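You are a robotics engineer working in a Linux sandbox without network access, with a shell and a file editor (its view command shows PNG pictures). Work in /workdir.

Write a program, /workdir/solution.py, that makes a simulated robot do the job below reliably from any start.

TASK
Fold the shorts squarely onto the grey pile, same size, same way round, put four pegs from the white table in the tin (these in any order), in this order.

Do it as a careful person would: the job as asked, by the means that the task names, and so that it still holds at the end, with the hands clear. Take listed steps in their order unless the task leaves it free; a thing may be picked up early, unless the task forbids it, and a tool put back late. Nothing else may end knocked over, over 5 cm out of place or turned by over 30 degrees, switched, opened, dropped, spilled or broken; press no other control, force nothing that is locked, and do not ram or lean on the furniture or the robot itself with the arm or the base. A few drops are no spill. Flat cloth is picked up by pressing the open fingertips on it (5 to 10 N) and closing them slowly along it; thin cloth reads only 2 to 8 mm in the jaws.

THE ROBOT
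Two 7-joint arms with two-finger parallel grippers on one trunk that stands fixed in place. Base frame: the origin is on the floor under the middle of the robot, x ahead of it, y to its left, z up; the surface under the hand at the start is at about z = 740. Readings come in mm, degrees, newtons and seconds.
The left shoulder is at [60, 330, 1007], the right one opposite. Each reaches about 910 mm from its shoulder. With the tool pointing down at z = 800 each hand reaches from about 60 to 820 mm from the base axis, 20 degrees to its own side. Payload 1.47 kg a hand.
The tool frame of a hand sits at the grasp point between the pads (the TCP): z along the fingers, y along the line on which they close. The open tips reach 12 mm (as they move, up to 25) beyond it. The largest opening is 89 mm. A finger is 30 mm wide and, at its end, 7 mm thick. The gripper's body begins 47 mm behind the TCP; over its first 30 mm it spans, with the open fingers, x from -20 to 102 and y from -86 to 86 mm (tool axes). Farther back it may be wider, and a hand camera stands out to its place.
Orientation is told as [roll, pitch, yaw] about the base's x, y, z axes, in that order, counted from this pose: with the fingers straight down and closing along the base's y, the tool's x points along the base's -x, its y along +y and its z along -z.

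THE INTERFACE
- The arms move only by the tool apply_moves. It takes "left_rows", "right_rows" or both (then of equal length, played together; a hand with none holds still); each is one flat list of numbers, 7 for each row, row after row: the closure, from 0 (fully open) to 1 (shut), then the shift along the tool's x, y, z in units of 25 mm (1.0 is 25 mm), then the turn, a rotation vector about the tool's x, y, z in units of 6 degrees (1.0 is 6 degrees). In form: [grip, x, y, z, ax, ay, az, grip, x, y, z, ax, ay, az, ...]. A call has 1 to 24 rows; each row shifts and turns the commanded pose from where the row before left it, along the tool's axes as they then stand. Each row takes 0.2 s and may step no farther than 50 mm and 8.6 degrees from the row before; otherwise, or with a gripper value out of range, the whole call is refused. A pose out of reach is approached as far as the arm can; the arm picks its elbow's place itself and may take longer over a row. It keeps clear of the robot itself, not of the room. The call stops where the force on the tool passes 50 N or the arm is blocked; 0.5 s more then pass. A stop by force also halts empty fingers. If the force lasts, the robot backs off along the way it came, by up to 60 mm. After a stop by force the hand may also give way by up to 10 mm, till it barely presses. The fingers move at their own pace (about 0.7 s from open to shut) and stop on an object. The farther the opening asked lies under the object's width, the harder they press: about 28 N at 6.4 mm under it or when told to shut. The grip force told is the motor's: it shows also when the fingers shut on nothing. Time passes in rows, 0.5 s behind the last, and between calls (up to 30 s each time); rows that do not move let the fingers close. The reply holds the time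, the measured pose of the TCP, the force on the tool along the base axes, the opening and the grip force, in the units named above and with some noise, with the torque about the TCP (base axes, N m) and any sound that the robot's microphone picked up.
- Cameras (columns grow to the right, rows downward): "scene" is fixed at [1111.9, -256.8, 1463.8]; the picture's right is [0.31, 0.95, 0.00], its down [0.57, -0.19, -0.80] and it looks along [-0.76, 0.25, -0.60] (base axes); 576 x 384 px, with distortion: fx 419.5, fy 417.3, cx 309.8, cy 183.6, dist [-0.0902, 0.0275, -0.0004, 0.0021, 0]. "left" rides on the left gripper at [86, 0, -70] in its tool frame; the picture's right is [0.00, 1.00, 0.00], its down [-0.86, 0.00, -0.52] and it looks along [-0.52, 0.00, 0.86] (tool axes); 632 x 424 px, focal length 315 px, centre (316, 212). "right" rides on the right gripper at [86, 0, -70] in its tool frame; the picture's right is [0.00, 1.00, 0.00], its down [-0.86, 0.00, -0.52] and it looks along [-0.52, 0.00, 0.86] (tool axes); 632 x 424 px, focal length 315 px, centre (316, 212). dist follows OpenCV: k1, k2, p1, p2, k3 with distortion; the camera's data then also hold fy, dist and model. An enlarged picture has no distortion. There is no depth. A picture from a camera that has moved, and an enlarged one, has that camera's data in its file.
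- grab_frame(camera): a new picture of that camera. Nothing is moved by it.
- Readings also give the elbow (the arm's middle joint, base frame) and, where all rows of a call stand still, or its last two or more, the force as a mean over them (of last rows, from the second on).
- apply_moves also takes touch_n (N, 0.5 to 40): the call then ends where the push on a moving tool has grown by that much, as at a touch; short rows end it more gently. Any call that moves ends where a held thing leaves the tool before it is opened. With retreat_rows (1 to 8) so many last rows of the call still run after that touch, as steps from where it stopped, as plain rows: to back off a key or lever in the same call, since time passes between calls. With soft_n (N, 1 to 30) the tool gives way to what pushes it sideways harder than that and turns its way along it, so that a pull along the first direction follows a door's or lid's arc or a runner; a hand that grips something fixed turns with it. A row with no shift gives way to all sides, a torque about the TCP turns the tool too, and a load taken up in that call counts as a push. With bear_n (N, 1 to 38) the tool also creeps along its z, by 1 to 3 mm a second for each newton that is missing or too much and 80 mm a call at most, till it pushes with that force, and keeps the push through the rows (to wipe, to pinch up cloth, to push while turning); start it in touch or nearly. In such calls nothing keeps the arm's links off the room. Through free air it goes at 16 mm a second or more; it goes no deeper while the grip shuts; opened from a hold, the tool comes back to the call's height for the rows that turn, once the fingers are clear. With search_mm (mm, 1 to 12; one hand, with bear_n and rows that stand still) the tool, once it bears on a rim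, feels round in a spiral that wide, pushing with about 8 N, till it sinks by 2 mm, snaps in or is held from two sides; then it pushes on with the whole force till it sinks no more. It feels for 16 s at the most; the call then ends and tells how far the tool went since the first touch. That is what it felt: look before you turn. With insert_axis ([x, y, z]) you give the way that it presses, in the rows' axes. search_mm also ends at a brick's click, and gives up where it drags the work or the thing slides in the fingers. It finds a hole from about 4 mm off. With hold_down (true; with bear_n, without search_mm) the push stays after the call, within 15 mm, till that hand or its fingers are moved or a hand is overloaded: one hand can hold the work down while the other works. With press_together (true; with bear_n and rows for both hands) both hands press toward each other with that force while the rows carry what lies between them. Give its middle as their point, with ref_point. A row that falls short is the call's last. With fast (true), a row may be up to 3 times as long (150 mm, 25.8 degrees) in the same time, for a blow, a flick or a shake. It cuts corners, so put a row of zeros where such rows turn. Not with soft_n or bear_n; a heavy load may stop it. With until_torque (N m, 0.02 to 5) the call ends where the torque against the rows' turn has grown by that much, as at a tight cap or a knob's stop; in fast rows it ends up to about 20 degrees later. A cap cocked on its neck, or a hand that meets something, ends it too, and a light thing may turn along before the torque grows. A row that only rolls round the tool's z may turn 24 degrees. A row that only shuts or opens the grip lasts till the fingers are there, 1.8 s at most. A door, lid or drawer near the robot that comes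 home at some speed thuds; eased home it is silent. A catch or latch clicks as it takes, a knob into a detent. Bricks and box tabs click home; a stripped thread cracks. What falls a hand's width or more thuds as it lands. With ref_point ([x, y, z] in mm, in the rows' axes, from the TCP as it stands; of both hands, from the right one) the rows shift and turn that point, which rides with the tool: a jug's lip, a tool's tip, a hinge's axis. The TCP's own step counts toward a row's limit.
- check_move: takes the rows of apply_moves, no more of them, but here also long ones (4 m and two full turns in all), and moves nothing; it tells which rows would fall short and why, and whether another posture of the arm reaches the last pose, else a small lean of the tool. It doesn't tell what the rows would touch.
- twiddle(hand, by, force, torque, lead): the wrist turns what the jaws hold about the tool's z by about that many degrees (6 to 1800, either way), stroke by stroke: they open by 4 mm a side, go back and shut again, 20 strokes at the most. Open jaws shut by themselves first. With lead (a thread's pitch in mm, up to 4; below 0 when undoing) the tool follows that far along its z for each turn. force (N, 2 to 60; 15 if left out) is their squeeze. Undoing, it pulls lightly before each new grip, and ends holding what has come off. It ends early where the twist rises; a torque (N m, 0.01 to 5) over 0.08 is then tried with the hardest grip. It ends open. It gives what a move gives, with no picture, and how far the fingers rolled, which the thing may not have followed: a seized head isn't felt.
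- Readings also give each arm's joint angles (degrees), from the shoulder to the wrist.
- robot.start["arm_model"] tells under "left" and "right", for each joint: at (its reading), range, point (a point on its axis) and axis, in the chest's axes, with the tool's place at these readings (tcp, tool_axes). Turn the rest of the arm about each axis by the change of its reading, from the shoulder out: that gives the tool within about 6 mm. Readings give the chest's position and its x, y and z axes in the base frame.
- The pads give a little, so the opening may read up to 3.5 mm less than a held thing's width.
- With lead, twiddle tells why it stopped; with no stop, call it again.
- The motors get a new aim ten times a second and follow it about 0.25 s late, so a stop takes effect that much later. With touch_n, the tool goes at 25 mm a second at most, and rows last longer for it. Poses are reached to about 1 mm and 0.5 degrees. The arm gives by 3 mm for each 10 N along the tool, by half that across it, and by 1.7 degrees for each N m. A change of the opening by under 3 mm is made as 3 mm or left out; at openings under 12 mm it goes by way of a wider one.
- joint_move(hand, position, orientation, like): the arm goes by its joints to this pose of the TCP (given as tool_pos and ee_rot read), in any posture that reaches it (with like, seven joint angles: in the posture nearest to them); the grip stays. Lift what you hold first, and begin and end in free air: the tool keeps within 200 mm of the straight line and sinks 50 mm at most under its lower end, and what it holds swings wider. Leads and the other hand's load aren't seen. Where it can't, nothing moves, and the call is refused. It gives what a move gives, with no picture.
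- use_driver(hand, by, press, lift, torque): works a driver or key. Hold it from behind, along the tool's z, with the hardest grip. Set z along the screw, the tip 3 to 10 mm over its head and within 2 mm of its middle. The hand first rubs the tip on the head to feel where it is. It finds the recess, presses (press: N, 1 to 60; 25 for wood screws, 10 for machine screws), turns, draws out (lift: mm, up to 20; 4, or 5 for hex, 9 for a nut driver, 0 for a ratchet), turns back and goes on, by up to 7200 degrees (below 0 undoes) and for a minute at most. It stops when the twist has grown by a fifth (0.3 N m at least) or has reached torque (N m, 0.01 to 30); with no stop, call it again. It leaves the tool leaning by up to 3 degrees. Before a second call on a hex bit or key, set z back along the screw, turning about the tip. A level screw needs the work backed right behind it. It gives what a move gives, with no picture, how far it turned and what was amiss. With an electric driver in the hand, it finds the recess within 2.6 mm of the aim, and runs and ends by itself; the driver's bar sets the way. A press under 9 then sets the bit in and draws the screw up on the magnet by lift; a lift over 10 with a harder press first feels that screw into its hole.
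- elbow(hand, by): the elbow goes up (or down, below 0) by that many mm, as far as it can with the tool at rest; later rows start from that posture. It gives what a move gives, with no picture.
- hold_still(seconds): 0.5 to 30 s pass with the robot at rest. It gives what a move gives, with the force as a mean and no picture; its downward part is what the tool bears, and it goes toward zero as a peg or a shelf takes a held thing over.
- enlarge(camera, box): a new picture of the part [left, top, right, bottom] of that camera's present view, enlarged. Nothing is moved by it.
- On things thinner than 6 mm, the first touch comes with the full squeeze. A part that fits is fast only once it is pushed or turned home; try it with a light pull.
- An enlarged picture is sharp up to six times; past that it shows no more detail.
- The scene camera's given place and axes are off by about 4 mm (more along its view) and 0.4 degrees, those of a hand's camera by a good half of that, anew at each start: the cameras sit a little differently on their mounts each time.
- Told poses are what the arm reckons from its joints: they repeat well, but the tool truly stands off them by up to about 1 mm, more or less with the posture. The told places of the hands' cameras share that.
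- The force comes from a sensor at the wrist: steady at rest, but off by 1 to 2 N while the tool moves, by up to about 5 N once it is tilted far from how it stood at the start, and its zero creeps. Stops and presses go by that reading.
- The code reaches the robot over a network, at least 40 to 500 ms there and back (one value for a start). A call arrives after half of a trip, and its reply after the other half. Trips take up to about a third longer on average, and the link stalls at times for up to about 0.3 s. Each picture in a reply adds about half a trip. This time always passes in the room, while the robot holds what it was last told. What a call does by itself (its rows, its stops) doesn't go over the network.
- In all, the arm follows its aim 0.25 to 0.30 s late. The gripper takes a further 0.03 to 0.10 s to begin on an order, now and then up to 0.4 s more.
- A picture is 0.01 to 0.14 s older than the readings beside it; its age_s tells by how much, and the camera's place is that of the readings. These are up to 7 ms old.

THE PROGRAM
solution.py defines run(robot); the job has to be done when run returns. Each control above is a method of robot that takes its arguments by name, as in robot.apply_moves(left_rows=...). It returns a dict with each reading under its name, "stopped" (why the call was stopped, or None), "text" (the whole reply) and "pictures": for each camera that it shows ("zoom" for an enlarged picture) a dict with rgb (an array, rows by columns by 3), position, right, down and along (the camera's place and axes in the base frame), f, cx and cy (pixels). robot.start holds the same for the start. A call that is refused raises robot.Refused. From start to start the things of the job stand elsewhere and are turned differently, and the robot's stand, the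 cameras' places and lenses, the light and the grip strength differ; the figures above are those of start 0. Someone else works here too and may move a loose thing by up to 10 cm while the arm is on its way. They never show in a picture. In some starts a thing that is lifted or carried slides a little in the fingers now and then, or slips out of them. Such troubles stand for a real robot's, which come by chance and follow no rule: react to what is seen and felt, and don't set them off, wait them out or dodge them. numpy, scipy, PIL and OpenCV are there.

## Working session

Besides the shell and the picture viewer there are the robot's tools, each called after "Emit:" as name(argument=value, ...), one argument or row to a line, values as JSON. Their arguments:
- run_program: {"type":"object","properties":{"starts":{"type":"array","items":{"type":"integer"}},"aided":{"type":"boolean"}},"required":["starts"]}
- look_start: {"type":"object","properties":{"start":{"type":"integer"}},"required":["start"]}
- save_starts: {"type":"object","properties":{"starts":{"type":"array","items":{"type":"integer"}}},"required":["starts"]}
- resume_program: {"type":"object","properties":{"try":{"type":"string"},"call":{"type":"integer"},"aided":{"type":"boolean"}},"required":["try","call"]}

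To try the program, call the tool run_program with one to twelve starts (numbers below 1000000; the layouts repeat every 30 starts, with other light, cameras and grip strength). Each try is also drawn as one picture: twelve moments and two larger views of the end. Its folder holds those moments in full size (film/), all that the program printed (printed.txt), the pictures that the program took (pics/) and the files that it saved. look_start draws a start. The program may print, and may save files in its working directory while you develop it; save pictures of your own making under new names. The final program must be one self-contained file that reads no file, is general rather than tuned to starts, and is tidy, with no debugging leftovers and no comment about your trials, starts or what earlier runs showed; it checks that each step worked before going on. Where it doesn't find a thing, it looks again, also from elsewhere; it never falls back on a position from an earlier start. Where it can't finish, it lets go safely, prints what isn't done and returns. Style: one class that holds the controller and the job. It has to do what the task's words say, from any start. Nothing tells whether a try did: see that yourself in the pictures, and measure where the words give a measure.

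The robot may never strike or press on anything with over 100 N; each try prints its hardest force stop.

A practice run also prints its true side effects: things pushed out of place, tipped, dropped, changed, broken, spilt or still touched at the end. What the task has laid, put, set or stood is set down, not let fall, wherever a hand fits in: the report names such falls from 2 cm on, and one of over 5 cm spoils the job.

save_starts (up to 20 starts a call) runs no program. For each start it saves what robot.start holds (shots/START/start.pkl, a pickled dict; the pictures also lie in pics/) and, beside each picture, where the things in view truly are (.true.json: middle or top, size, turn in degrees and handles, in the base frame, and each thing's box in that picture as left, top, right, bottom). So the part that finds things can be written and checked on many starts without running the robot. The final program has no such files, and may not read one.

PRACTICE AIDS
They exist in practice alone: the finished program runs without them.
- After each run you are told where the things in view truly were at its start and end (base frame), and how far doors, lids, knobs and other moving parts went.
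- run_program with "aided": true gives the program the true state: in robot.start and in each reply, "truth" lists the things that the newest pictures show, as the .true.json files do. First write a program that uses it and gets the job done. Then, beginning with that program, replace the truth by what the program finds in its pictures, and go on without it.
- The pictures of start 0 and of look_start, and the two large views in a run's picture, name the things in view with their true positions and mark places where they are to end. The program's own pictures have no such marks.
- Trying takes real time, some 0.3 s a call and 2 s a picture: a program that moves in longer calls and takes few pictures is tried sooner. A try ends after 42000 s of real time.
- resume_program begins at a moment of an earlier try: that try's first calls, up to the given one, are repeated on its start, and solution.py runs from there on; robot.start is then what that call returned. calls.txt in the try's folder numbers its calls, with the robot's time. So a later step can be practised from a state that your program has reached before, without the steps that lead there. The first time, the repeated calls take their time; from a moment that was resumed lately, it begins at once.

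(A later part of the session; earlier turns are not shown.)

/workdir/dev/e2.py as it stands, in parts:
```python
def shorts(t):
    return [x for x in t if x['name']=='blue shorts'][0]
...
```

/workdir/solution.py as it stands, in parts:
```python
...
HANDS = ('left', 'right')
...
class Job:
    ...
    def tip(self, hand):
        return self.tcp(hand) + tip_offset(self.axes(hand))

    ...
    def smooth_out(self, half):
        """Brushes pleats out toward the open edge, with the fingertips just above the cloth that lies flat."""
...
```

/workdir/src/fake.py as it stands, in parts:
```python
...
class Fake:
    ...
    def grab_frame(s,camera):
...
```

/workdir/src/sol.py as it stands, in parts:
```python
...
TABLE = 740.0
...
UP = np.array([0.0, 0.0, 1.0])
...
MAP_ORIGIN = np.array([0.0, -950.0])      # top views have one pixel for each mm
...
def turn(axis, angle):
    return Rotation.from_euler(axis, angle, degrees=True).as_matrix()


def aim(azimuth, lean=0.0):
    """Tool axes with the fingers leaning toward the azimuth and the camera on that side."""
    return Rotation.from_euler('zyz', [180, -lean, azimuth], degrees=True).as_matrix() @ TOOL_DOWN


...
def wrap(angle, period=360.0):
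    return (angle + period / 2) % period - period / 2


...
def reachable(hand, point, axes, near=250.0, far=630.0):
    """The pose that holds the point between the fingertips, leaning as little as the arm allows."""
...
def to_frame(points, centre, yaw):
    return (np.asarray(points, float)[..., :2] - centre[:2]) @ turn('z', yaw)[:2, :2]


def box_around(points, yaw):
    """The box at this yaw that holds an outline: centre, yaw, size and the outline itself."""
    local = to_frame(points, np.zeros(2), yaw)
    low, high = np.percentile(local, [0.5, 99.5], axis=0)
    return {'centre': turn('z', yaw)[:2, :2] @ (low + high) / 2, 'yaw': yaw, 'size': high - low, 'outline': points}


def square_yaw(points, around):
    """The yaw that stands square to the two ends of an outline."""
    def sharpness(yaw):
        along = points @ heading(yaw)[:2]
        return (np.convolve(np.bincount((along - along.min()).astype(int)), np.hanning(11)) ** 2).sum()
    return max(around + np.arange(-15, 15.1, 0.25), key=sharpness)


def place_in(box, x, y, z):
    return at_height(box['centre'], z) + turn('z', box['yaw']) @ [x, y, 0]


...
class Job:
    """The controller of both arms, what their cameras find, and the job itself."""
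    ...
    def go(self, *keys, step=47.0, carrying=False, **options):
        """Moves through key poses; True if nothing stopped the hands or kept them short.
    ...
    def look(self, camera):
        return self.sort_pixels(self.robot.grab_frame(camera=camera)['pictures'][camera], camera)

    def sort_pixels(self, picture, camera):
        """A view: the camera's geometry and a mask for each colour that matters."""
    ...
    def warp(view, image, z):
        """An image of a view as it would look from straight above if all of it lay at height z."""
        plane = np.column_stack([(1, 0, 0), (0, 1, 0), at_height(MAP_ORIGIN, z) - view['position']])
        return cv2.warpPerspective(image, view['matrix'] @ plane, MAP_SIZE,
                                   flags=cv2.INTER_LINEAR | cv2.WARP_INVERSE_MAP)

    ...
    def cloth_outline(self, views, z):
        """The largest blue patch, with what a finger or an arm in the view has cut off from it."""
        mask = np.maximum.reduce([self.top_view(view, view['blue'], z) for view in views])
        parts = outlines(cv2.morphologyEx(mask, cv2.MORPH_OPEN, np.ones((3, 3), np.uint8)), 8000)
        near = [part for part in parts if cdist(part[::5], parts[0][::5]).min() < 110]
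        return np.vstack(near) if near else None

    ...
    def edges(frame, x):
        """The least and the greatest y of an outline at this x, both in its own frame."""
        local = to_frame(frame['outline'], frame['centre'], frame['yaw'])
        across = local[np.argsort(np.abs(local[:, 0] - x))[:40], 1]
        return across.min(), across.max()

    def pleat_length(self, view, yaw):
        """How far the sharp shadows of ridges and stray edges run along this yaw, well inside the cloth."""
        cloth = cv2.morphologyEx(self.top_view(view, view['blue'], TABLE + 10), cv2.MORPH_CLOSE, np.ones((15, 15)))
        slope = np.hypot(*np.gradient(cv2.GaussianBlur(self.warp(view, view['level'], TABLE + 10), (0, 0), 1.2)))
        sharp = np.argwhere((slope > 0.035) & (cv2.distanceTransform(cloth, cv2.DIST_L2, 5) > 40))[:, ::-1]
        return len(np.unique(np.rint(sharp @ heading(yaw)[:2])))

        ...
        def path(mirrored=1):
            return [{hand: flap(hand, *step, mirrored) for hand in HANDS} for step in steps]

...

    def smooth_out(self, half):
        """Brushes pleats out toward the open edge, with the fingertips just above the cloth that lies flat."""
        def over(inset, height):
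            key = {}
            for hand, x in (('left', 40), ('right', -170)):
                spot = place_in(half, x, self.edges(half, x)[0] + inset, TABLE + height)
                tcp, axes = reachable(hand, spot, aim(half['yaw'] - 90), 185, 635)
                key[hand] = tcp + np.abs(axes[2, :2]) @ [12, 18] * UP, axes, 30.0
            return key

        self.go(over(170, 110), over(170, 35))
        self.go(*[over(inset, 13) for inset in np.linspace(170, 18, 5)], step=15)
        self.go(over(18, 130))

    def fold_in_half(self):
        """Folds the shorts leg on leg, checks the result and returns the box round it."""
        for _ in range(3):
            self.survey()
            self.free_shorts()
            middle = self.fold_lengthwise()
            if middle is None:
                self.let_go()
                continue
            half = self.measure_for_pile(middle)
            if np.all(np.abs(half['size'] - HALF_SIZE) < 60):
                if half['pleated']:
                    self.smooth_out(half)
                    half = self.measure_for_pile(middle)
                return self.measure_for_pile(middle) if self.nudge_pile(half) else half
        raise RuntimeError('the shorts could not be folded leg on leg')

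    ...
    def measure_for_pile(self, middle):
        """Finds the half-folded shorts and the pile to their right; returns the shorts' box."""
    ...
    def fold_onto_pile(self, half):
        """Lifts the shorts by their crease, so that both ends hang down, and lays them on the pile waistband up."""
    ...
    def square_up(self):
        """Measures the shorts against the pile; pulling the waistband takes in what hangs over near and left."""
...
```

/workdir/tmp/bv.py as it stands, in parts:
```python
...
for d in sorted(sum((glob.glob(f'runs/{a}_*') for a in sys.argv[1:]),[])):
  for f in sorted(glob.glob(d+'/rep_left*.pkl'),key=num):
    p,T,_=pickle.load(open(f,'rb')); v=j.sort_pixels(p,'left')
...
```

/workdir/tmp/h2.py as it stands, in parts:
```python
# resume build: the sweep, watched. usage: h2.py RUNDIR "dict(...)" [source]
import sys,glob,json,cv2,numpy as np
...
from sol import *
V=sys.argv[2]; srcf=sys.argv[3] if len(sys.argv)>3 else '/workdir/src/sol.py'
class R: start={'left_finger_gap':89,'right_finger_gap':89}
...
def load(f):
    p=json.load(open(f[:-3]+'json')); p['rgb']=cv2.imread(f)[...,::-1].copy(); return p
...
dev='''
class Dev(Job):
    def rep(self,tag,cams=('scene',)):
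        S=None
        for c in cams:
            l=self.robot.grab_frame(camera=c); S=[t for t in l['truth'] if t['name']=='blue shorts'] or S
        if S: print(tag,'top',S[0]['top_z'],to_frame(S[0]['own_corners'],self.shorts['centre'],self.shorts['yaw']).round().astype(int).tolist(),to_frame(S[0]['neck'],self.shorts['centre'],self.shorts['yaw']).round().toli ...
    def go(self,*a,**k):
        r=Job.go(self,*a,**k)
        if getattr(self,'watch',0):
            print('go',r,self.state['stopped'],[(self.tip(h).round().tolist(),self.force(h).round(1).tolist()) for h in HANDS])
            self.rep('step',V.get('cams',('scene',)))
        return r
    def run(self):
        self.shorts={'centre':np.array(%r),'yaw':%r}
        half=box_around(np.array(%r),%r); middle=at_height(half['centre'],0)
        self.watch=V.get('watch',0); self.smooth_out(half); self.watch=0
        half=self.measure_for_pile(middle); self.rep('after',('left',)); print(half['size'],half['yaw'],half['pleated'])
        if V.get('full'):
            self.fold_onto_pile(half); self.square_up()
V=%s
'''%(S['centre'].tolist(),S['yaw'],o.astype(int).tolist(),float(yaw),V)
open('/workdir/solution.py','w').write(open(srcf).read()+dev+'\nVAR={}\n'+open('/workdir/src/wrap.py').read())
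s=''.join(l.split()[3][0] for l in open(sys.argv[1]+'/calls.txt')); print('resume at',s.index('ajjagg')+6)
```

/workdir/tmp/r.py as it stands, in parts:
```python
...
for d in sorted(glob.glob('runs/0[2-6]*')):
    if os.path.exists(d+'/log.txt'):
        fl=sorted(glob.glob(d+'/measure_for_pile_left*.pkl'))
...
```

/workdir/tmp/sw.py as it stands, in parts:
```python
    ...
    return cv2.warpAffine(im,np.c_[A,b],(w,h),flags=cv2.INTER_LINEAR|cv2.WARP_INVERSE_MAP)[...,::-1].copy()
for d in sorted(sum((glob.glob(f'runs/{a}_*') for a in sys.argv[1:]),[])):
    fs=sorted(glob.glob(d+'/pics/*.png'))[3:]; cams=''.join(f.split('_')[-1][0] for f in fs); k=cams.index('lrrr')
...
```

View /workdir/tmp/a.png

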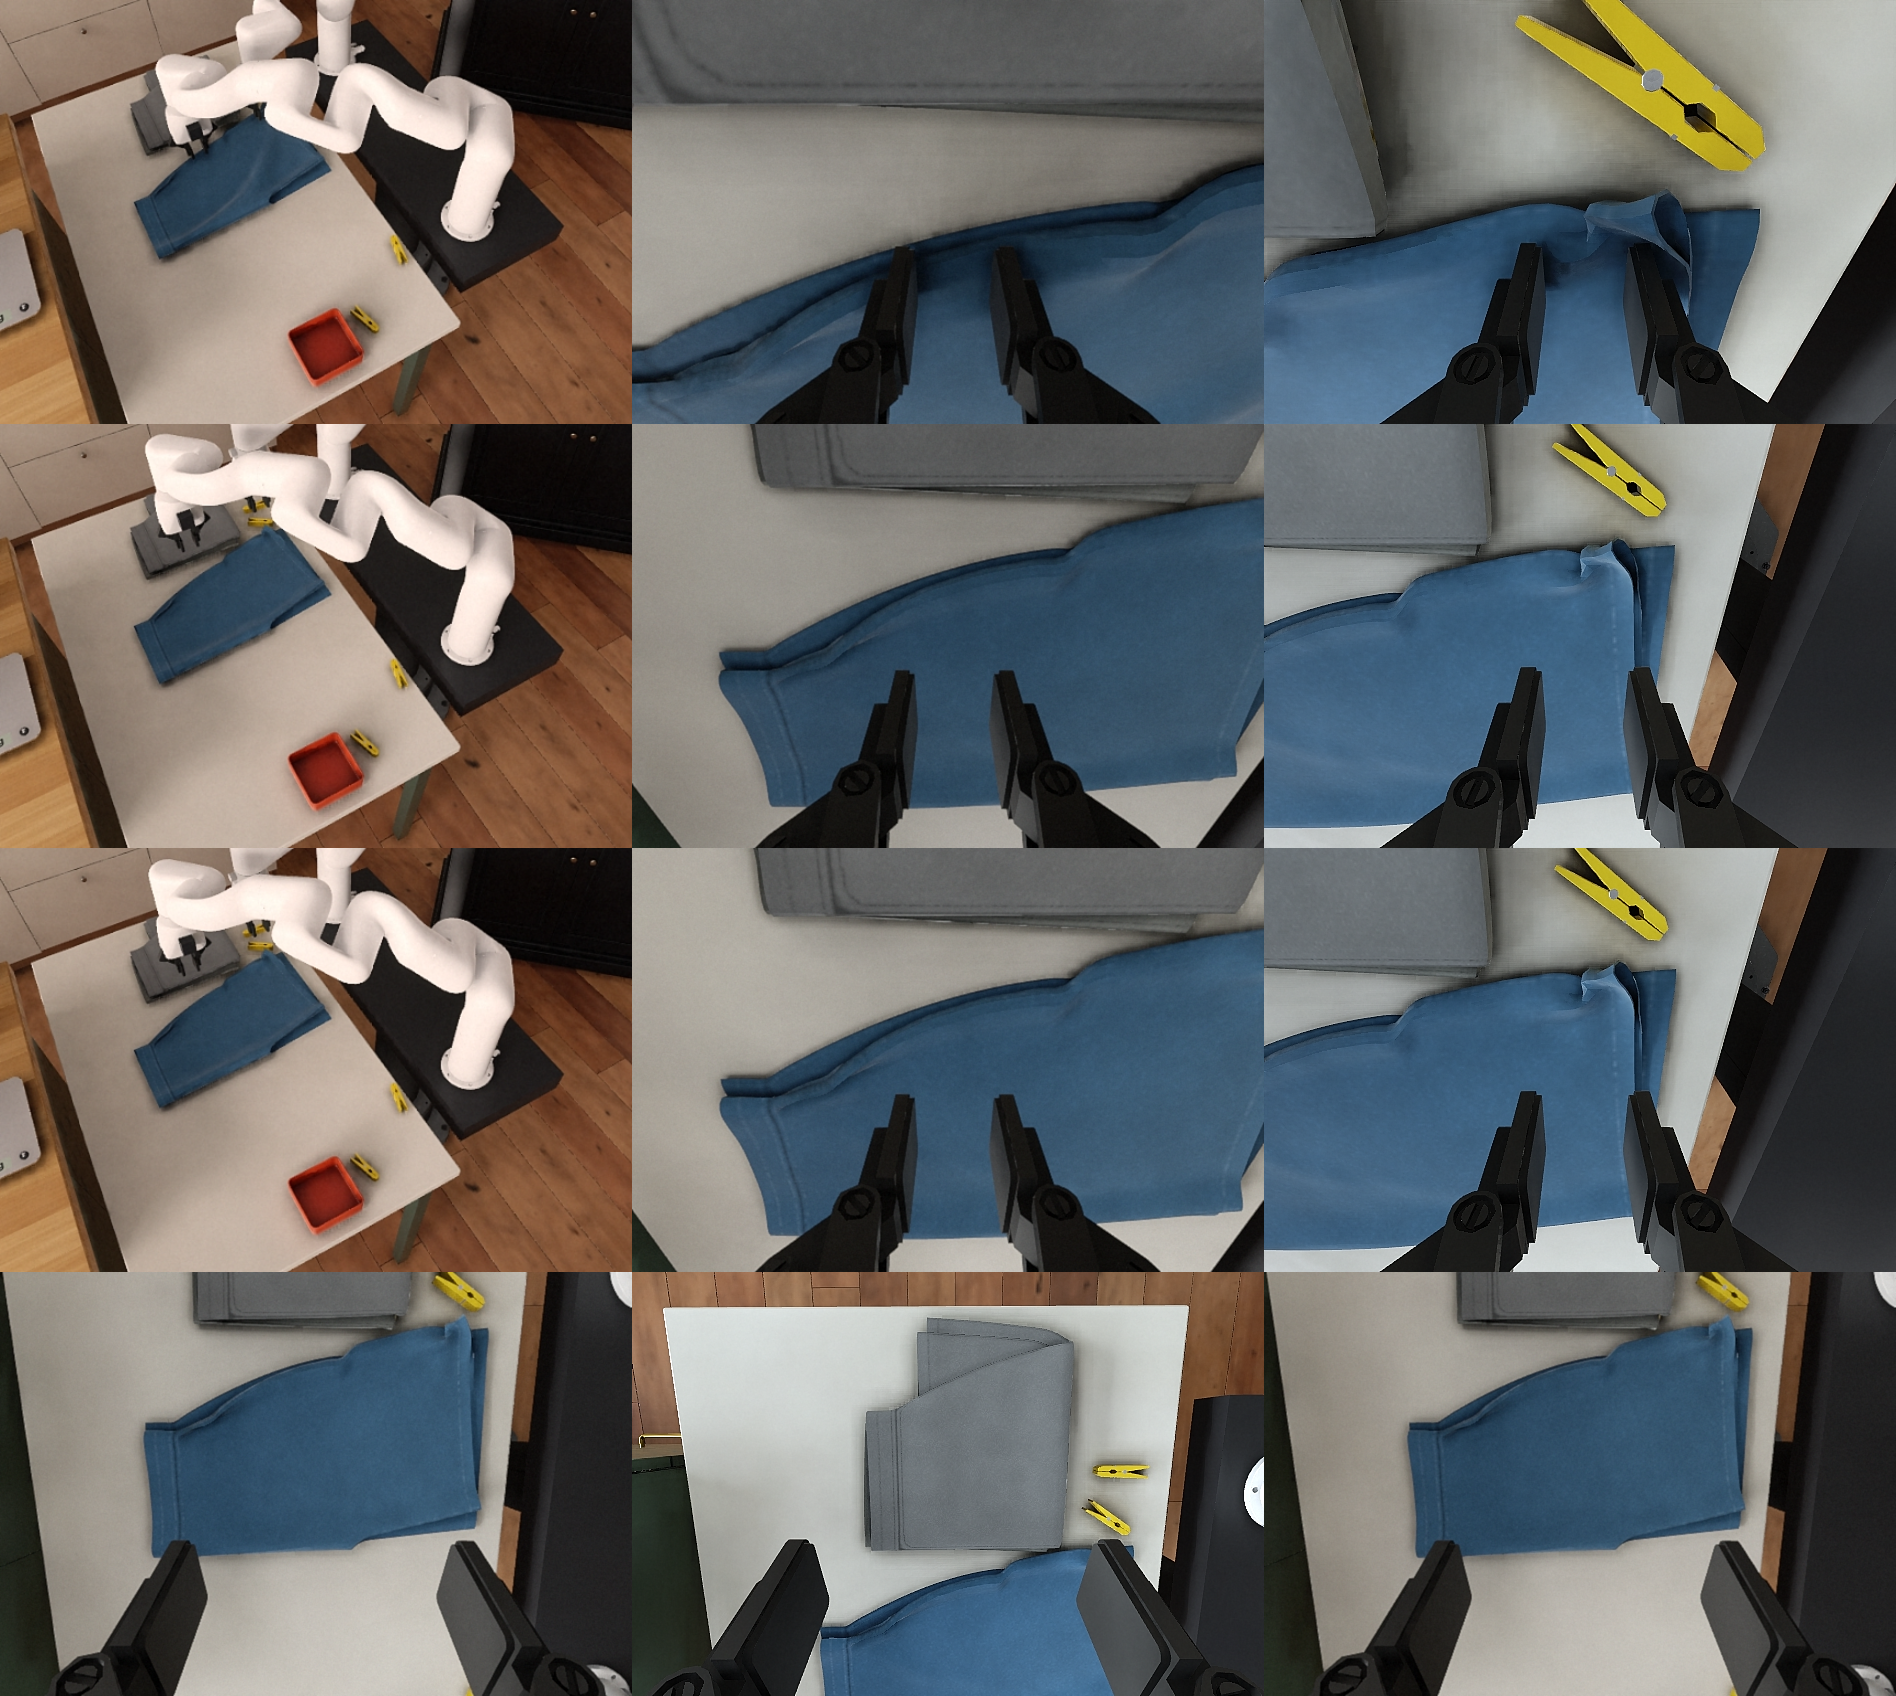

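```bash
cd /workdir; python tmp/h2.py runs/094_start345488 "dict(watch=1,cams=('scene','left','right'))"; python - <<'E'
s=open('solution.py').read()
s=s.replace("self.watch=V.get('watch',0); self.smooth_out(half); self.watch=0","""self.rep('first',V['cams']); print([(self.tip(h).round().tolist(),self.state[h+'_joint angles']) for h in HANDS]); print(self.robot.start['text'][:1500]); return""")
open('solution.py','w').write(s)
E
ls runs/094_start345488 runs/094_start345488/pics runs/094_start345488/film; cat runs/094_start345488/pics/066_left.json runs/094_start345488/pics/055_left.json
```

```text
resume at 40
runs/094_start345488:
calls.txt
film
film.png
pics
printed.txt
solution.py

runs/094_start345488/film:
00_0s.png
01_24s.png
02_41s.png
03_69s.png
04_93s.png
05_118s.png
06_139s.png
07_176s.png
08_226s.png
09_282s.png
10_334s.png
11_400s.png

runs/094_start345488/pics:
000_left.json
000_left.png
000_right.json
000_right.png
000_scene.json
000_scene.png
005_left.json
005_left.png
006_right.json
006_right.png
009_left.json
009_left.png
031_left.json
031_left.png
032_right.json
032_right.png
055_left.json
055_left.png
056_right.json
056_right.png
066_left.json
066_left.png
067_right.json
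067_right.png
077_right.json
077_right.png
091_right.json
091_right.png
100_right.json
100_right.png
104_left.json
104_left.png
108_right.json
108_right.png
112_right.json
112_right.png
127_right.json
127_right.png
143_left.json
143_left.png
150_left.json
150_left.png
159_left.json
159_left.png
166_left.json
166_left.png
175_left.json
175_left.png
182_left.json
182_left.png
186_left.json
186_left.png
192_left.json
192_left.png
199_left.json
199_left.png
202_left.json
202_left.png
205_left.json
205_left.png
210_right.json
210_right.png
213_right.json
213_right.png
216_right.json
216_right.png
221_left.json
221_left.png
227_left.json
227_left.png
235_left.json
235_left.png
236_left.json
236_left.png
{"position": [524.6, -95.6, 1198.0], "right": [-1.0, 0.0016, -0.0003], "down": [0.0016, 0.987, 0.1606], "along": [0.0005, 0.1606, -0.987], "f": 315.2, "cx": 316.0, "cy": 212.0, "age_s": 0.108}{"position": [524.6, -95.4, 1198.5], "right": [-1.0, 0.0033, -0.0004], "down": [0.0032, 0.9876, 0.1572], "along": [0.001, 0.1572, -0.9876], "f": 315.2, "cx": 316.0, "cy": 212.0, "age_s": 0.106}
```

Emit:
resume_program(
  try="094_start345488",
  call=44,
  aided=true,
)

```text
start 345488: the program ran to its end; ended at 109 s after 3 calls; force stops 0; side effects: none; picture: runs/098_start345488/film.png
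truly, at the start (base frame, mm): blue shorts middle [513.0, 70.0, 742.0], its own corners (two of the hem, then the upper outer ends) [[276.0, 388.0, 744.0], [275.0, -248.0, 745.0], [755.0, -129.0, 746.0], [754.0, 265.0, 750.0]], the middle of its top edge [755.0, 70.0, 742.0], 100% lying open; peg middle [324.0, -290.0, 748.0], turned -34.0 degrees; peg tin top [510.0, 427.0, 744.0], turned -90.0 degrees; peg middle [410.0, 436.0, 748.0], turned -74.0 degrees; peg middle [310.0, -358.0, 748.0], turned 179.0 degrees; peg middle [254.0, 323.0, 748.0], turned 78.0 degrees; tin middle [510.0, 427.0, 763.0], turned -90.0 degrees
truly, at the end (base frame, mm): blue shorts middle [514.0, -66.0, 745.0], its own corners (two of the hem, then the upper outer ends) [[320.0, -255.0, 759.0], [279.0, -246.0, 744.0], [754.0, -118.0, 744.0], [748.0, -107.0, 756.0]], the middle of its top edge [749.0, 79.0, 751.0], 51% lying open; peg middle [324.0, -290.0, 748.0], turned -34.0 degrees; peg tin top [515.0, 453.0, 744.0], turned -90.0 degrees; peg middle [410.0, 436.0, 748.0], turned -74.0 degrees; peg middle [310.0, -358.0, 748.0], turned 179.0 degrees; peg middle [254.0, 323.0, 748.0], turned 78.0 degrees; folded grey shorts middle [529.0, -407.0, 764.0], turned -90.0 degrees; folded grey shorts middle [534.0, -400.0, 748.0], turned -92.0 degrees
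first top 772.0 [[34, -329], [-7, -320], [469, -193], [463, -182]] [464.0, 4.0] [30.0, 30.4]
[([551.0, -179.0, 867.0], [36.2, 55.1, 21.6, 49.8, -18.4, 74.5, -36.5]), ([556.0, -361.0, 1072.0], [-30.1, 5.8, 39.3, 91.7, -25.3, 88.0, 101.1])]
time: 106.6
left_tool_pos: [550.3, -180.5, 891.9]
left_ee_rot: [-2.2, 2.4, 90.4]
left_ft_force: [0.6, -0.4, 0.5]
left_wrist_torque: [0.07, 0.09, -0.01]
left_finger_gap: 30.0
left_grip_force: 0.1
left_joint angles: [36.2, 55.1, 21.6, 49.8, -18.4, 74.5, -36.5]
left_elbow: [265.0, 156.0, 1134.8]
right_tool_pos: [556.1, -362.4, 1100.0]
right_ee_rot: [0.1, 22.0, 90.0]
right_ft_force: [0.8, -0.1, -0.1]
right_wrist_torque: [0.01, 0.09, -0.04]
right_finger_gap: 30.4
right_grip_force: 0.0
right_joint angles: [-30.1, 5.8, 39.3, 91.7, -25.3, 88.0, 101.1]
right_elbow: [137.0, -335.9, 1293.9]
chest position: [-0.0, -0.1, 1007.0]
chest axes: [[1.0, 0.0, 0.0], [0.0, 1.0, 0.0], [0.0, 0.0, 1.0]]
```

Emit:
resume_program(
  try="094_start345488",
  call=46,
  aided=true,
)

```text
start 345488: the program ran to its end; ended at 113 s after 3 calls; force stops 0; side effects: none; picture: runs/099_start345488/film.png
truly, at the start (base frame, mm): blue shorts middle [513.0, 70.0, 742.0], its own corners (two of the hem, then the upper outer ends) [[276.0, 388.0, 744.0], [275.0, -248.0, 745.0], [755.0, -129.0, 746.0], [754.0, 265.0, 750.0]], the middle of its top edge [755.0, 70.0, 742.0], 100% lying open; peg middle [324.0, -290.0, 748.0], turned -34.0 degrees; peg tin top [510.0, 427.0, 744.0], turned -90.0 degrees; peg middle [410.0, 436.0, 748.0], turned -74.0 degrees; peg middle [310.0, -358.0, 748.0], turned 179.0 degrees; peg middle [254.0, 323.0, 748.0], turned 78.0 degrees; tin middle [510.0, 427.0, 763.0], turned -90.0 degrees
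truly, at the end (base frame, mm): blue shorts middle [514.0, -66.0, 745.0], its own corners (two of the hem, then the upper outer ends) [[320.0, -255.0, 759.0], [279.0, -246.0, 744.0], [754.0, -118.0, 744.0], [748.0, -107.0, 756.0]], the middle of its top edge [749.0, 79.0, 751.0], 51% lying open; peg middle [324.0, -290.0, 748.0], turned -34.0 degrees; peg tin top [515.0, 453.0, 744.0], turned -90.0 degrees; peg middle [410.0, 436.0, 748.0], turned -74.0 degrees; peg middle [310.0, -358.0, 748.0], turned 179.0 degrees; peg middle [254.0, 323.0, 748.0], turned 78.0 degrees; folded grey shorts middle [529.0, -407.0, 764.0], turned -90.0 degrees; folded grey shorts middle [534.0, -400.0, 748.0], turned -92.0 degrees
first top 772.0 [[34, -329], [-7, -320], [469, -193], [463, -182]] [464.0, 4.0] [88.8, 88.8]
[([525.0, -41.0, 1073.0], [3.1, 15.6, 34.7, 84.0, 9.5, 70.2, -56.5]), ([556.0, -360.0, 1073.0], [-30.0, 5.8, 39.3, 91.7, -25.4, 88.0, 101.1])]
time: 111.0
left_tool_pos: [525.3, -42.7, 1100.3]
left_ee_rot: [-0.1, 22.0, 89.9]
left_ft_force: [0.9, -0.6, -0.5]
left_mean force: [0.86, -0.55, -0.51]
left_wrist_torque: [0.07, 0.11, -0.07]
left_finger_gap: 88.8
left_grip_force: 0.2
left_joint angles: [3.1, 15.6, 34.7, 84.0, 9.5, 70.2, -56.5]
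left_elbow: [178.0, 294.0, 1277.7]
right_tool_pos: [556.0, -362.1, 1100.5]
right_ee_rot: [0.1, 22.0, 90.0]
right_ft_force: [0.6, -0.1, -0.1]
right_mean force: [0.66, -0.17, -0.1]
right_wrist_torque: [0.0, 0.08, -0.03]
right_finger_gap: 88.8
right_grip_force: 0.0
right_joint angles: [-30.0, 5.8, 39.3, 91.7, -25.4, 88.0, 101.1]
right_elbow: [137.0, -335.9, 1294.1]
left joints allow a turn about the tool's z of: [150.0, -230.0]
right joints allow a turn about the tool's z of: [70.0, -280.0]
chest position: [-0.0, -0.1, 1007.0]
chest axes: [[1.0, 0.0, 0.0], [0.0, 1.0, 0.0], [0.0, 0.0, 1.0]]
```

```bash
cd /workdir; cp src/sol_v14.py solution.py; python - <<'E'
import glob,pickle,cv2,numpy as np
t=[]
for r,n in (('098',3),('099',3)):
    fs=sorted(glob.glob(f'runs/{r}_*/*.pkl'),key=lambda f:int(f.split('_')[-1][:-4]))
    t+=[cv2.resize(pickle.load(open(f,'rb'))[0]['rgb'][...,::-1],(632,424)) for f in fs][:n]
t+=[cv2.imread('runs/094_start345488/pics/'+f) for f in ('055_left.png','066_left.png','067_right.png')]
cv2.imwrite('tmp/a.png',np.vstack([np.hstack(t[i:i+3]) for i in range(0,9,3)]))
E
```

```text
(no output)
```

View /workdir/tmp/a.png

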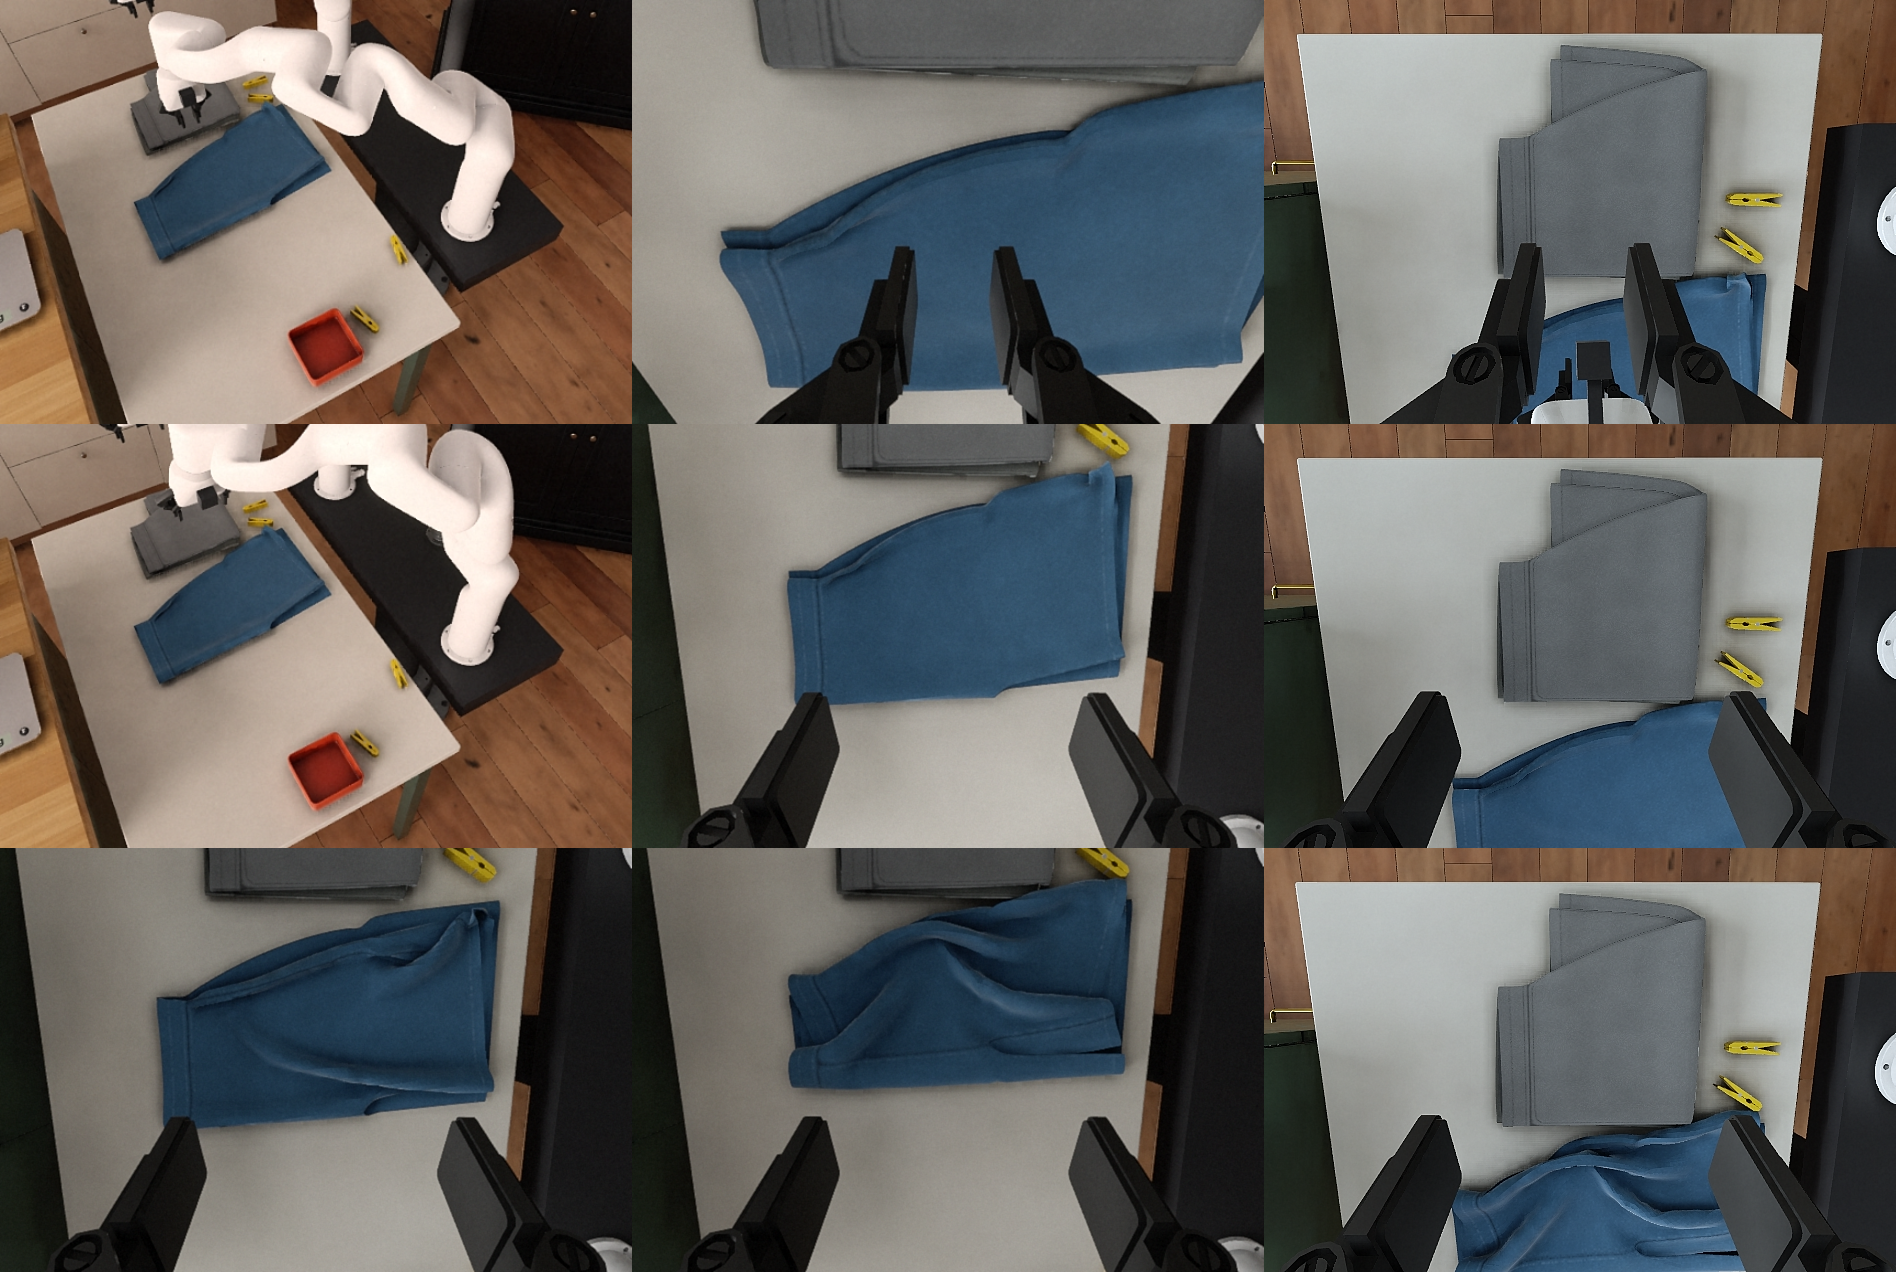

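```bash
cd /workdir; python - <<'E'
s=open('src/sol.py').read()
old=s[s.index("    def smooth_out"):s.index("    def fold_in_half")]
new='''    def smooth_out(self, half):
        """Brushes pleats out toward the open edge, with the fingertips just above the cloth that lies flat."""
        def over(inset, rise):
            key = {}
            for hand, x, height in (('left', 40, 17 + inset / 40), ('right', -170, 16)):
                spot = place_in(half, x, self.edges(half, x)[0] + inset, TABLE + height + rise)
                tcp, axes = reachable(hand, spot, aim(half['yaw'] - 90), 185, 635)
                key[hand] = tcp + np.abs(axes[2, :2]) @ [12, 18] * UP, axes, 30.0
            return key

        self.go(over(170, 95), over(170, 20))
        self.go(*[over(inset, 0) for inset in np.linspace(170, 18, 5)], step=15)
        self.go(over(18, 115))

'''
open('src/sol.py','w').write(s.replace(old,new))
E
cat > tmp/h3.py <<'E'
# resume build for any try, from just after the first measure_for_pile. usage: h3.py "dict(...)" RUN...
import sys,glob
dev='''
class Dev(Job):
    def rep(self,tag):
        S=[t for t in self.robot.grab_frame(camera='left')['truth'] if t['name']=='blue shorts']
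        if S: print(tag,'top',S[0]['top_z'],to_frame(S[0]['own_corners'],self.shorts['centre'],self.shorts['yaw']).round().astype(int).tolist(),to_frame(S[0]['neck'],self.shorts['centre'],self.shorts['yaw']).round().tolist())
    def run(self):
        cam=self.tcp('left')
        self.shorts={'centre':cam[:2]-[240,-150+28],'yaw':0.0}
        middle=place_in(self.shorts,240,-150,0)
        views=[self.look(h) for h in HANDS]; o=self.cloth_outline(views,TABLE+10); half=box_around(o,square_yaw(o,0)/2); self.rep('before')
        self.smooth_out(half); half=self.measure_for_pile(middle); self.rep('after'); print(half['size'],half['yaw'],half['pleated'])
        if V.get('full'):
            self.fold_onto_pile(half); self.square_up()
V=%s
'''%sys.argv[1]
open('/workdir/solution.py','w').write(open('/workdir/src/sol.py').read()+dev+'\nVAR={}\n'+open('/workdir/src/wrap.py').read())
for d in sorted(sum((glob.glob(f'runs/{a}_*') for a in sys.argv[2:]),[])):
    s=''.join(l.split()[3][0] for l in open(d+'/calls.txt')); print(d,'resume at',s.index('ajjagg')+6 if 'ajjagg' in s else s[:60])
E
python tmp/h3.py "dict(full=0)" 094
```

```text
runs/094_start12930 resume at 40
runs/094_start12939 resume at 39
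runs/094_start168654 resume at 21
runs/094_start345488 resume at 40
runs/094_start35072 resume at 21
runs/094_start408944 resume at 40
runs/094_start440535 resume at 41
runs/094_start566055 resume at 40
runs/094_start616909 resume at 39
runs/094_start6985 resume at 40
runs/094_start745672 resume at 41
runs/094_start85576 resume at 21
```

Emit:
resume_program(
  try="094_start345488",
  call=40,
  aided=true,
)

```text
start 345488: the program ran to its end; ended at 113 s after 12 calls; force stops 0; side effects: none; picture: runs/100_start345488/film.png
truly, at the start (base frame, mm): blue shorts middle [513.0, 70.0, 742.0], its own corners (two of the hem, then the upper outer ends) [[276.0, 388.0, 744.0], [275.0, -248.0, 745.0], [755.0, -129.0, 746.0], [754.0, 265.0, 750.0]], the middle of its top edge [755.0, 70.0, 742.0], 100% lying open; peg middle [324.0, -290.0, 748.0], turned -34.0 degrees; peg tin top [510.0, 427.0, 744.0], turned -90.0 degrees; peg middle [410.0, 436.0, 748.0], turned -74.0 degrees; peg middle [310.0, -358.0, 748.0], turned 179.0 degrees; peg middle [254.0, 323.0, 748.0], turned 78.0 degrees; tin middle [510.0, 427.0, 763.0], turned -90.0 degrees
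truly, at the end (base frame, mm): blue shorts middle [515.0, -63.0, 745.0], its own corners (two of the hem, then the upper outer ends) [[322.0, -240.0, 757.0], [279.0, -243.0, 743.0], [754.0, -118.0, 744.0], [749.0, -106.0, 757.0]], the middle of its top edge [751.0, 78.0, 751.0], 51% lying open; peg middle [324.0, -290.0, 748.0], turned -34.0 degrees; peg tin top [515.0, 453.0, 744.0], turned -90.0 degrees; peg middle [410.0, 436.0, 748.0], turned -74.0 degrees; peg middle [310.0, -358.0, 748.0], turned 179.0 degrees; peg middle [254.0, 323.0, 748.0], turned 78.0 degrees; folded grey shorts middle [529.0, -407.0, 764.0], turned -90.0 degrees; folded grey shorts middle [534.0, -400.0, 748.0], turned -92.0 degrees
before top 768.0 [[36, -298], [-6, -323], [468, -198], [458, -182]] [466.0, 0.0]
after top 771.0 [[36, -320], [-6, -323], [468, -198], [464, -186]] [466.0, -2.0]
[483.17082321 321.25602546] 0.625 False
```

Emit:
resume_program(
  try="094_start745672",
  call=41,
  aided=true,
)

```text
start 745672: the program ran to its end; ended at 94 s after 12 calls; force stops 0; side effects: none; picture: runs/101_start745672/film.png
truly, at the start (base frame, mm): blue shorts middle [563.0, 170.0, 742.0], its own corners (two of the hem, then the upper outer ends) [[326.0, 488.0, 744.0], [325.0, -148.0, 745.0], [805.0, -29.0, 746.0], [804.0, 365.0, 750.0]], the middle of its top edge [805.0, 170.0, 742.0], 100% lying open; peg middle [386.0, 533.0, 748.0], turned -57.0 degrees; peg tin top [560.0, 527.0, 744.0], turned -90.0 degrees; peg middle [350.0, -189.0, 748.0], turned -11.0 degrees; peg middle [325.0, 580.0, 748.0], turned 84.0 degrees; peg middle [391.0, -308.0, 748.0], turned 152.0 degrees; tin middle [560.0, 527.0, 763.0], turned -90.0 degrees
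truly, at the end (base frame, mm): blue shorts middle [558.0, 13.0, 748.0], its own corners (two of the hem, then the upper outer ends) [[373.0, -166.0, 741.0], [326.0, -151.0, 742.0], [800.0, -14.0, 742.0], [791.0, -20.0, 744.0]], the middle of its top edge [786.0, 141.0, 781.0], 47% lying open; peg tin top [563.0, 556.0, 744.0], turned -90.0 degrees; peg middle [350.0, -189.0, 748.0], turned -11.0 degrees; peg middle [391.0, -308.0, 748.0], turned 152.0 degrees; folded grey shorts middle [618.0, -296.0, 764.0], turned -87.0 degrees; folded grey shorts middle [624.0, -289.0, 748.0], turned -90.0 degrees
truly, parts that move: kitchen scale tare button slides from 0 (shut) to 2 (open) mm: -0 at the start, -0 to -0 on the way, -0 at the end; kettle switch turns from 0 (shut) to 14 (open) degrees: -0 at the start, -0 to -0 on the way, -0 at the end
before top 778.0 [[35, -314], [-6, -333], [469, -197], [457, -191]] [455.0, -4.0]
after top 782.0 [[42, -349], [-5, -334], [469, -197], [460, -203]] [455.0, -42.0]
[486.38606434 335.1229252 ] 0.25 True
```

Emit:
resume_program(
  try="094_start35072",
  call=21,
  aided=true,
)

```text
start 35072: the program ran to its end; ended at 62 s after 12 calls; force stops 0; side effects: none; picture: runs/102_start35072/film.png
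truly, at the start (base frame, mm): blue shorts middle [513.0, 70.0, 742.0], its own corners (two of the hem, then the upper outer ends) [[275.0, 388.0, 745.0], [275.0, -248.0, 746.0], [755.0, -129.0, 746.0], [754.0, 265.0, 750.0]], the middle of its top edge [755.0, 70.0, 742.0], 100% lying open; peg middle [294.0, 421.0, 748.0], turned 174.0 degrees; peg tin top [583.0, 462.0, 744.0], turned -173.0 degrees; peg middle [314.0, -371.0, 748.0], turned -177.0 degrees; peg middle [302.0, -287.0, 748.0], turned -1.0 degrees; peg middle [454.0, 421.0, 748.0], turned 144.0 degrees; tin middle [583.0, 462.0, 762.0], turned -173.0 degrees; folded grey shorts middle [516.0, -395.0, 765.0], turned -89.0 degrees; folded grey shorts middle [522.0, -389.0, 749.0], turned -91.0 degrees
truly, at the end (base frame, mm): blue shorts middle [513.0, -74.0, 746.0], its own corners (two of the hem, then the upper outer ends) [[295.0, -263.0, 752.0], [276.0, -248.0, 742.0], [754.0, -126.0, 744.0], [753.0, -118.0, 756.0]], the middle of its top edge [749.0, 68.0, 755.0], 51% lying open; peg middle [294.0, 421.0, 748.0], turned 174.0 degrees; peg tin top [583.0, 462.0, 744.0], turned -173.0 degrees; peg middle [314.0, -371.0, 748.0], turned -177.0 degrees; peg middle [302.0, -287.0, 748.0], turned -1.0 degrees; peg middle [454.0, 421.0, 748.0], turned 144.0 degrees; folded grey shorts middle [516.0, -396.0, 764.0], turned -89.0 degrees; folded grey shorts middle [522.0, -389.0, 748.0], turned -91.0 degrees
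truly, parts that move: kitchen scale tare button slides from 0 (shut) to 2 (open) mm: -0 at the start, -0 to -0 on the way, -0 at the end
before top 781.0 [[20, -290], [0, -320], [478, -200], [472, -184]] [472.0, -2.0]
after top 767.0 [[18, -336], [0, -322], [478, -200], [476, -192]] [472.0, -6.0]
[482.43798212 318.94863343] 0.375 False
```

Emit:
resume_program(
  try="094_start440535",
  call=41,
  aided=true,
)

```text
start 440535: the program ran to its end; ended at 108 s after 12 calls; force stops 0; side effects: none; picture: runs/103_start440535/film.png
truly, at the start (base frame, mm): blue shorts middle [513.0, 120.0, 742.0], its own corners (two of the hem, then the upper outer ends) [[275.0, 438.0, 744.0], [276.0, -198.0, 744.0], [755.0, -79.0, 745.0], [754.0, 316.0, 750.0]], the middle of its top edge [755.0, 120.0, 742.0], 100% lying open; peg middle [321.0, -247.0, 748.0], turned 4.0 degrees; peg tin top [510.0, 477.0, 744.0], turned -90.0 degrees; peg middle [342.0, 531.0, 748.0], turned -149.0 degrees; peg middle [244.0, 526.0, 748.0], turned 80.0 degrees; peg middle [315.0, -364.0, 748.0], turned -125.0 degrees; tin middle [510.0, 477.0, 763.0], turned -90.0 degrees; folded grey shorts middle [533.0, -350.0, 765.0], turned -91.0 degrees; folded grey shorts middle [538.0, -344.0, 749.0], turned -94.0 degrees
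truly, at the end (base frame, mm): blue shorts middle [513.0, -18.0, 746.0], its own corners (two of the hem, then the upper outer ends) [[317.0, -211.0, 751.0], [277.0, -193.0, 743.0], [752.0, -66.0, 743.0], [747.0, -62.0, 756.0]], the middle of its top edge [746.0, 126.0, 755.0], 51% lying open; peg middle [321.0, -247.0, 748.0], turned 4.0 degrees; peg tin top [515.0, 504.0, 744.0], turned -90.0 degrees; peg middle [342.0, 531.0, 748.0], turned -149.0 degrees; peg middle [315.0, -364.0, 748.0], turned -125.0 degrees; folded grey shorts middle [533.0, -350.0, 764.0], turned -91.0 degrees; folded grey shorts middle [538.0, -344.0, 748.0], turned -94.0 degrees
before top 782.0 [[49, -315], [-8, -324], [467, -197], [459, -188]] [461.0, -1.0]
after top 768.0 [[32, -342], [-8, -324], [467, -197], [462, -193]] [461.0, -5.0]
[480.36768596 325.6310726 ] 0.5 False
```

Emit:
resume_program(
  try="094_start408944",
  call=40,
  aided=true,
)

```text
start 408944: the program ran to its end; ended at 105 s after 12 calls; force stops 0; side effects: none; picture: runs/104_start408944/film.png
truly, at the start (base frame, mm): blue shorts middle [463.0, 70.0, 742.0], its own corners (two of the hem, then the upper outer ends) [[225.0, 388.0, 745.0], [225.0, -248.0, 745.0], [705.0, -129.0, 746.0], [704.0, 265.0, 750.0]], the middle of its top edge [705.0, 70.0, 742.0], 100% lying open; peg middle [247.0, -280.0, 748.0], turned -13.0 degrees; peg tin top [460.0, 427.0, 744.0], turned -90.0 degrees; peg middle [211.0, 457.0, 748.0], turned 97.0 degrees; peg middle [238.0, -462.0, 748.0], turned 45.0 degrees; peg middle [293.0, 405.0, 748.0], turned -178.0 degrees; tin middle [460.0, 427.0, 763.0], turned -90.0 degrees; folded grey shorts middle [477.0, -402.0, 764.0], turned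 -88.0 degrees; folded grey shorts middle [482.0, -396.0, 748.0], turned -91.0 degrees
truly, at the end (base frame, mm): blue shorts middle [464.0, -59.0, 745.0], its own corners (two of the hem, then the upper outer ends) [[255.0, -241.0, 756.0], [229.0, -242.0, 743.0], [703.0, -118.0, 744.0], [694.0, -105.0, 757.0]], the middle of its top edge [702.0, 79.0, 750.0], 52% lying open; peg middle [247.0, -280.0, 748.0], turned -13.0 degrees; peg tin top [459.0, 455.0, 744.0], turned -90.0 degrees; peg middle [211.0, 457.0, 748.0], turned 97.0 degrees; peg middle [238.0, -462.0, 748.0], turned 45.0 degrees; peg middle [294.0, 410.0, 748.0], turned 173.0 degrees; folded grey shorts middle [477.0, -402.0, 764.0], turned -88.0 degrees; folded grey shorts middle [482.0, -396.0, 748.0], turned -91.0 degrees
before top 774.0 [[24, -290], [-6, -324], [468, -200], [458, -185]] [468.0, -2.0]
after top 765.0 [[20, -323], [-6, -324], [468, -200], [460, -187]] [468.0, -3.0]
[484.40447381 318.51228768] 0.625 False
```

```bash
cd /workdir; cp src/sol_v14.py solution.py; cat > tmp/hv2.py <<'E'
import sys,glob,pickle,cv2,numpy as np
sys.path.insert(0,'/workdir/src')
from sol import *
class R: start={'left_finger_gap':89,'right_finger_gap':89}
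j=Job(R)
def crop(p,v,c,yaw,z,w,h):
    im=j.warp(v,p['rgb'],z); Rm=turn('z',yaw)[:2,:2]
    A=Rm@np.array([[0,-1],[-1,0.]]); b=c-MAP_ORIGIN-A@[w/2,h/2]
    return cv2.warpAffine(im,np.c_[A,b],(w,h),flags=cv2.INTER_LINEAR|cv2.WARP_INVERSE_MAP)[...,::-1].copy()
num=lambda f:int(f.split('_')[-1][:-4]); cols=[]
for d in sorted(sum((glob.glob(f'runs/{a}_*') for a in sys.argv[1:]),[])):
    t=[]; c=None
    for f in sorted(glob.glob(d+'/rep_left*.pkl'),key=num):
        p=pickle.load(open(f,'rb'))[0]; v=j.sort_pixels(p,'left'); o=j.cloth_outline([v],TABLE+10); c=(o.min(0)+o.max(0))/2 if c is None else c
        x=cv2.resize(crop(p,v,c,0,TABLE+12,450,560),(360,448)); cv2.putText(x,f'{d[5:]} {j.pleat_length(v,0)}',(4,16),0,0.55,(0,0,255),2); t.append(x)
    cols.append(np.vstack(t)); print(d,*[l[:150] for l in open(d+'/log.txt') if 'smooth_out t' in l][1:2])
cv2.imwrite('tmp/a.png',np.hstack(cols))
E
python tmp/hv2.py 100 101 102 103 104
```

```text
runs/100_start345488 [5] smooth_out t=102.4  | l [555,-179,755] f=[1,0,0] gap=30.0 q=[37,66,20,48,-20,69,-36] | r [345,-222,753] f=[0,1,0] gap=30.4 q=[-27,-11,52,162,19,26
runs/101_start745672 [5] smooth_out t=86.5  | l [594,-80,755] f=[0,0,0] gap=29.5 q=[23,56,23,68,-22,61,-42] | r [385,-121,754] f=[1,1,0] gap=30.0 q=[17,6,16,147,-3,27,124]
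runs/102_start35072 [5] smooth_out t=54.5  | l [549,-189,755] f=[0,0,0] gap=30.0 q=[38,66,20,47,-20,68,-36] | r [338,-221,752] f=[1,1,0] gap=29.7 q=[15,-8,7,164,2,24,109]
runs/103_start440535 [5] smooth_out t=98.6  | l [552,-126,754] f=[0,0,0] gap=30.1 q=[29,55,23,69,-22,60,-36] | r [341,-163,752] f=[0,0,0] gap=29.6 q=[-5,-4,37,158,6,25,116
runs/104_start408944 [5] smooth_out t=95.4  | l [504,-178,754] f=[0,0,0] gap=29.7 q=[34,56,24,68,-23,61,-30] | r [295,-218,753] f=[0,0,0] gap=29.7 q=[17,-16,11,171,7,25,11
```

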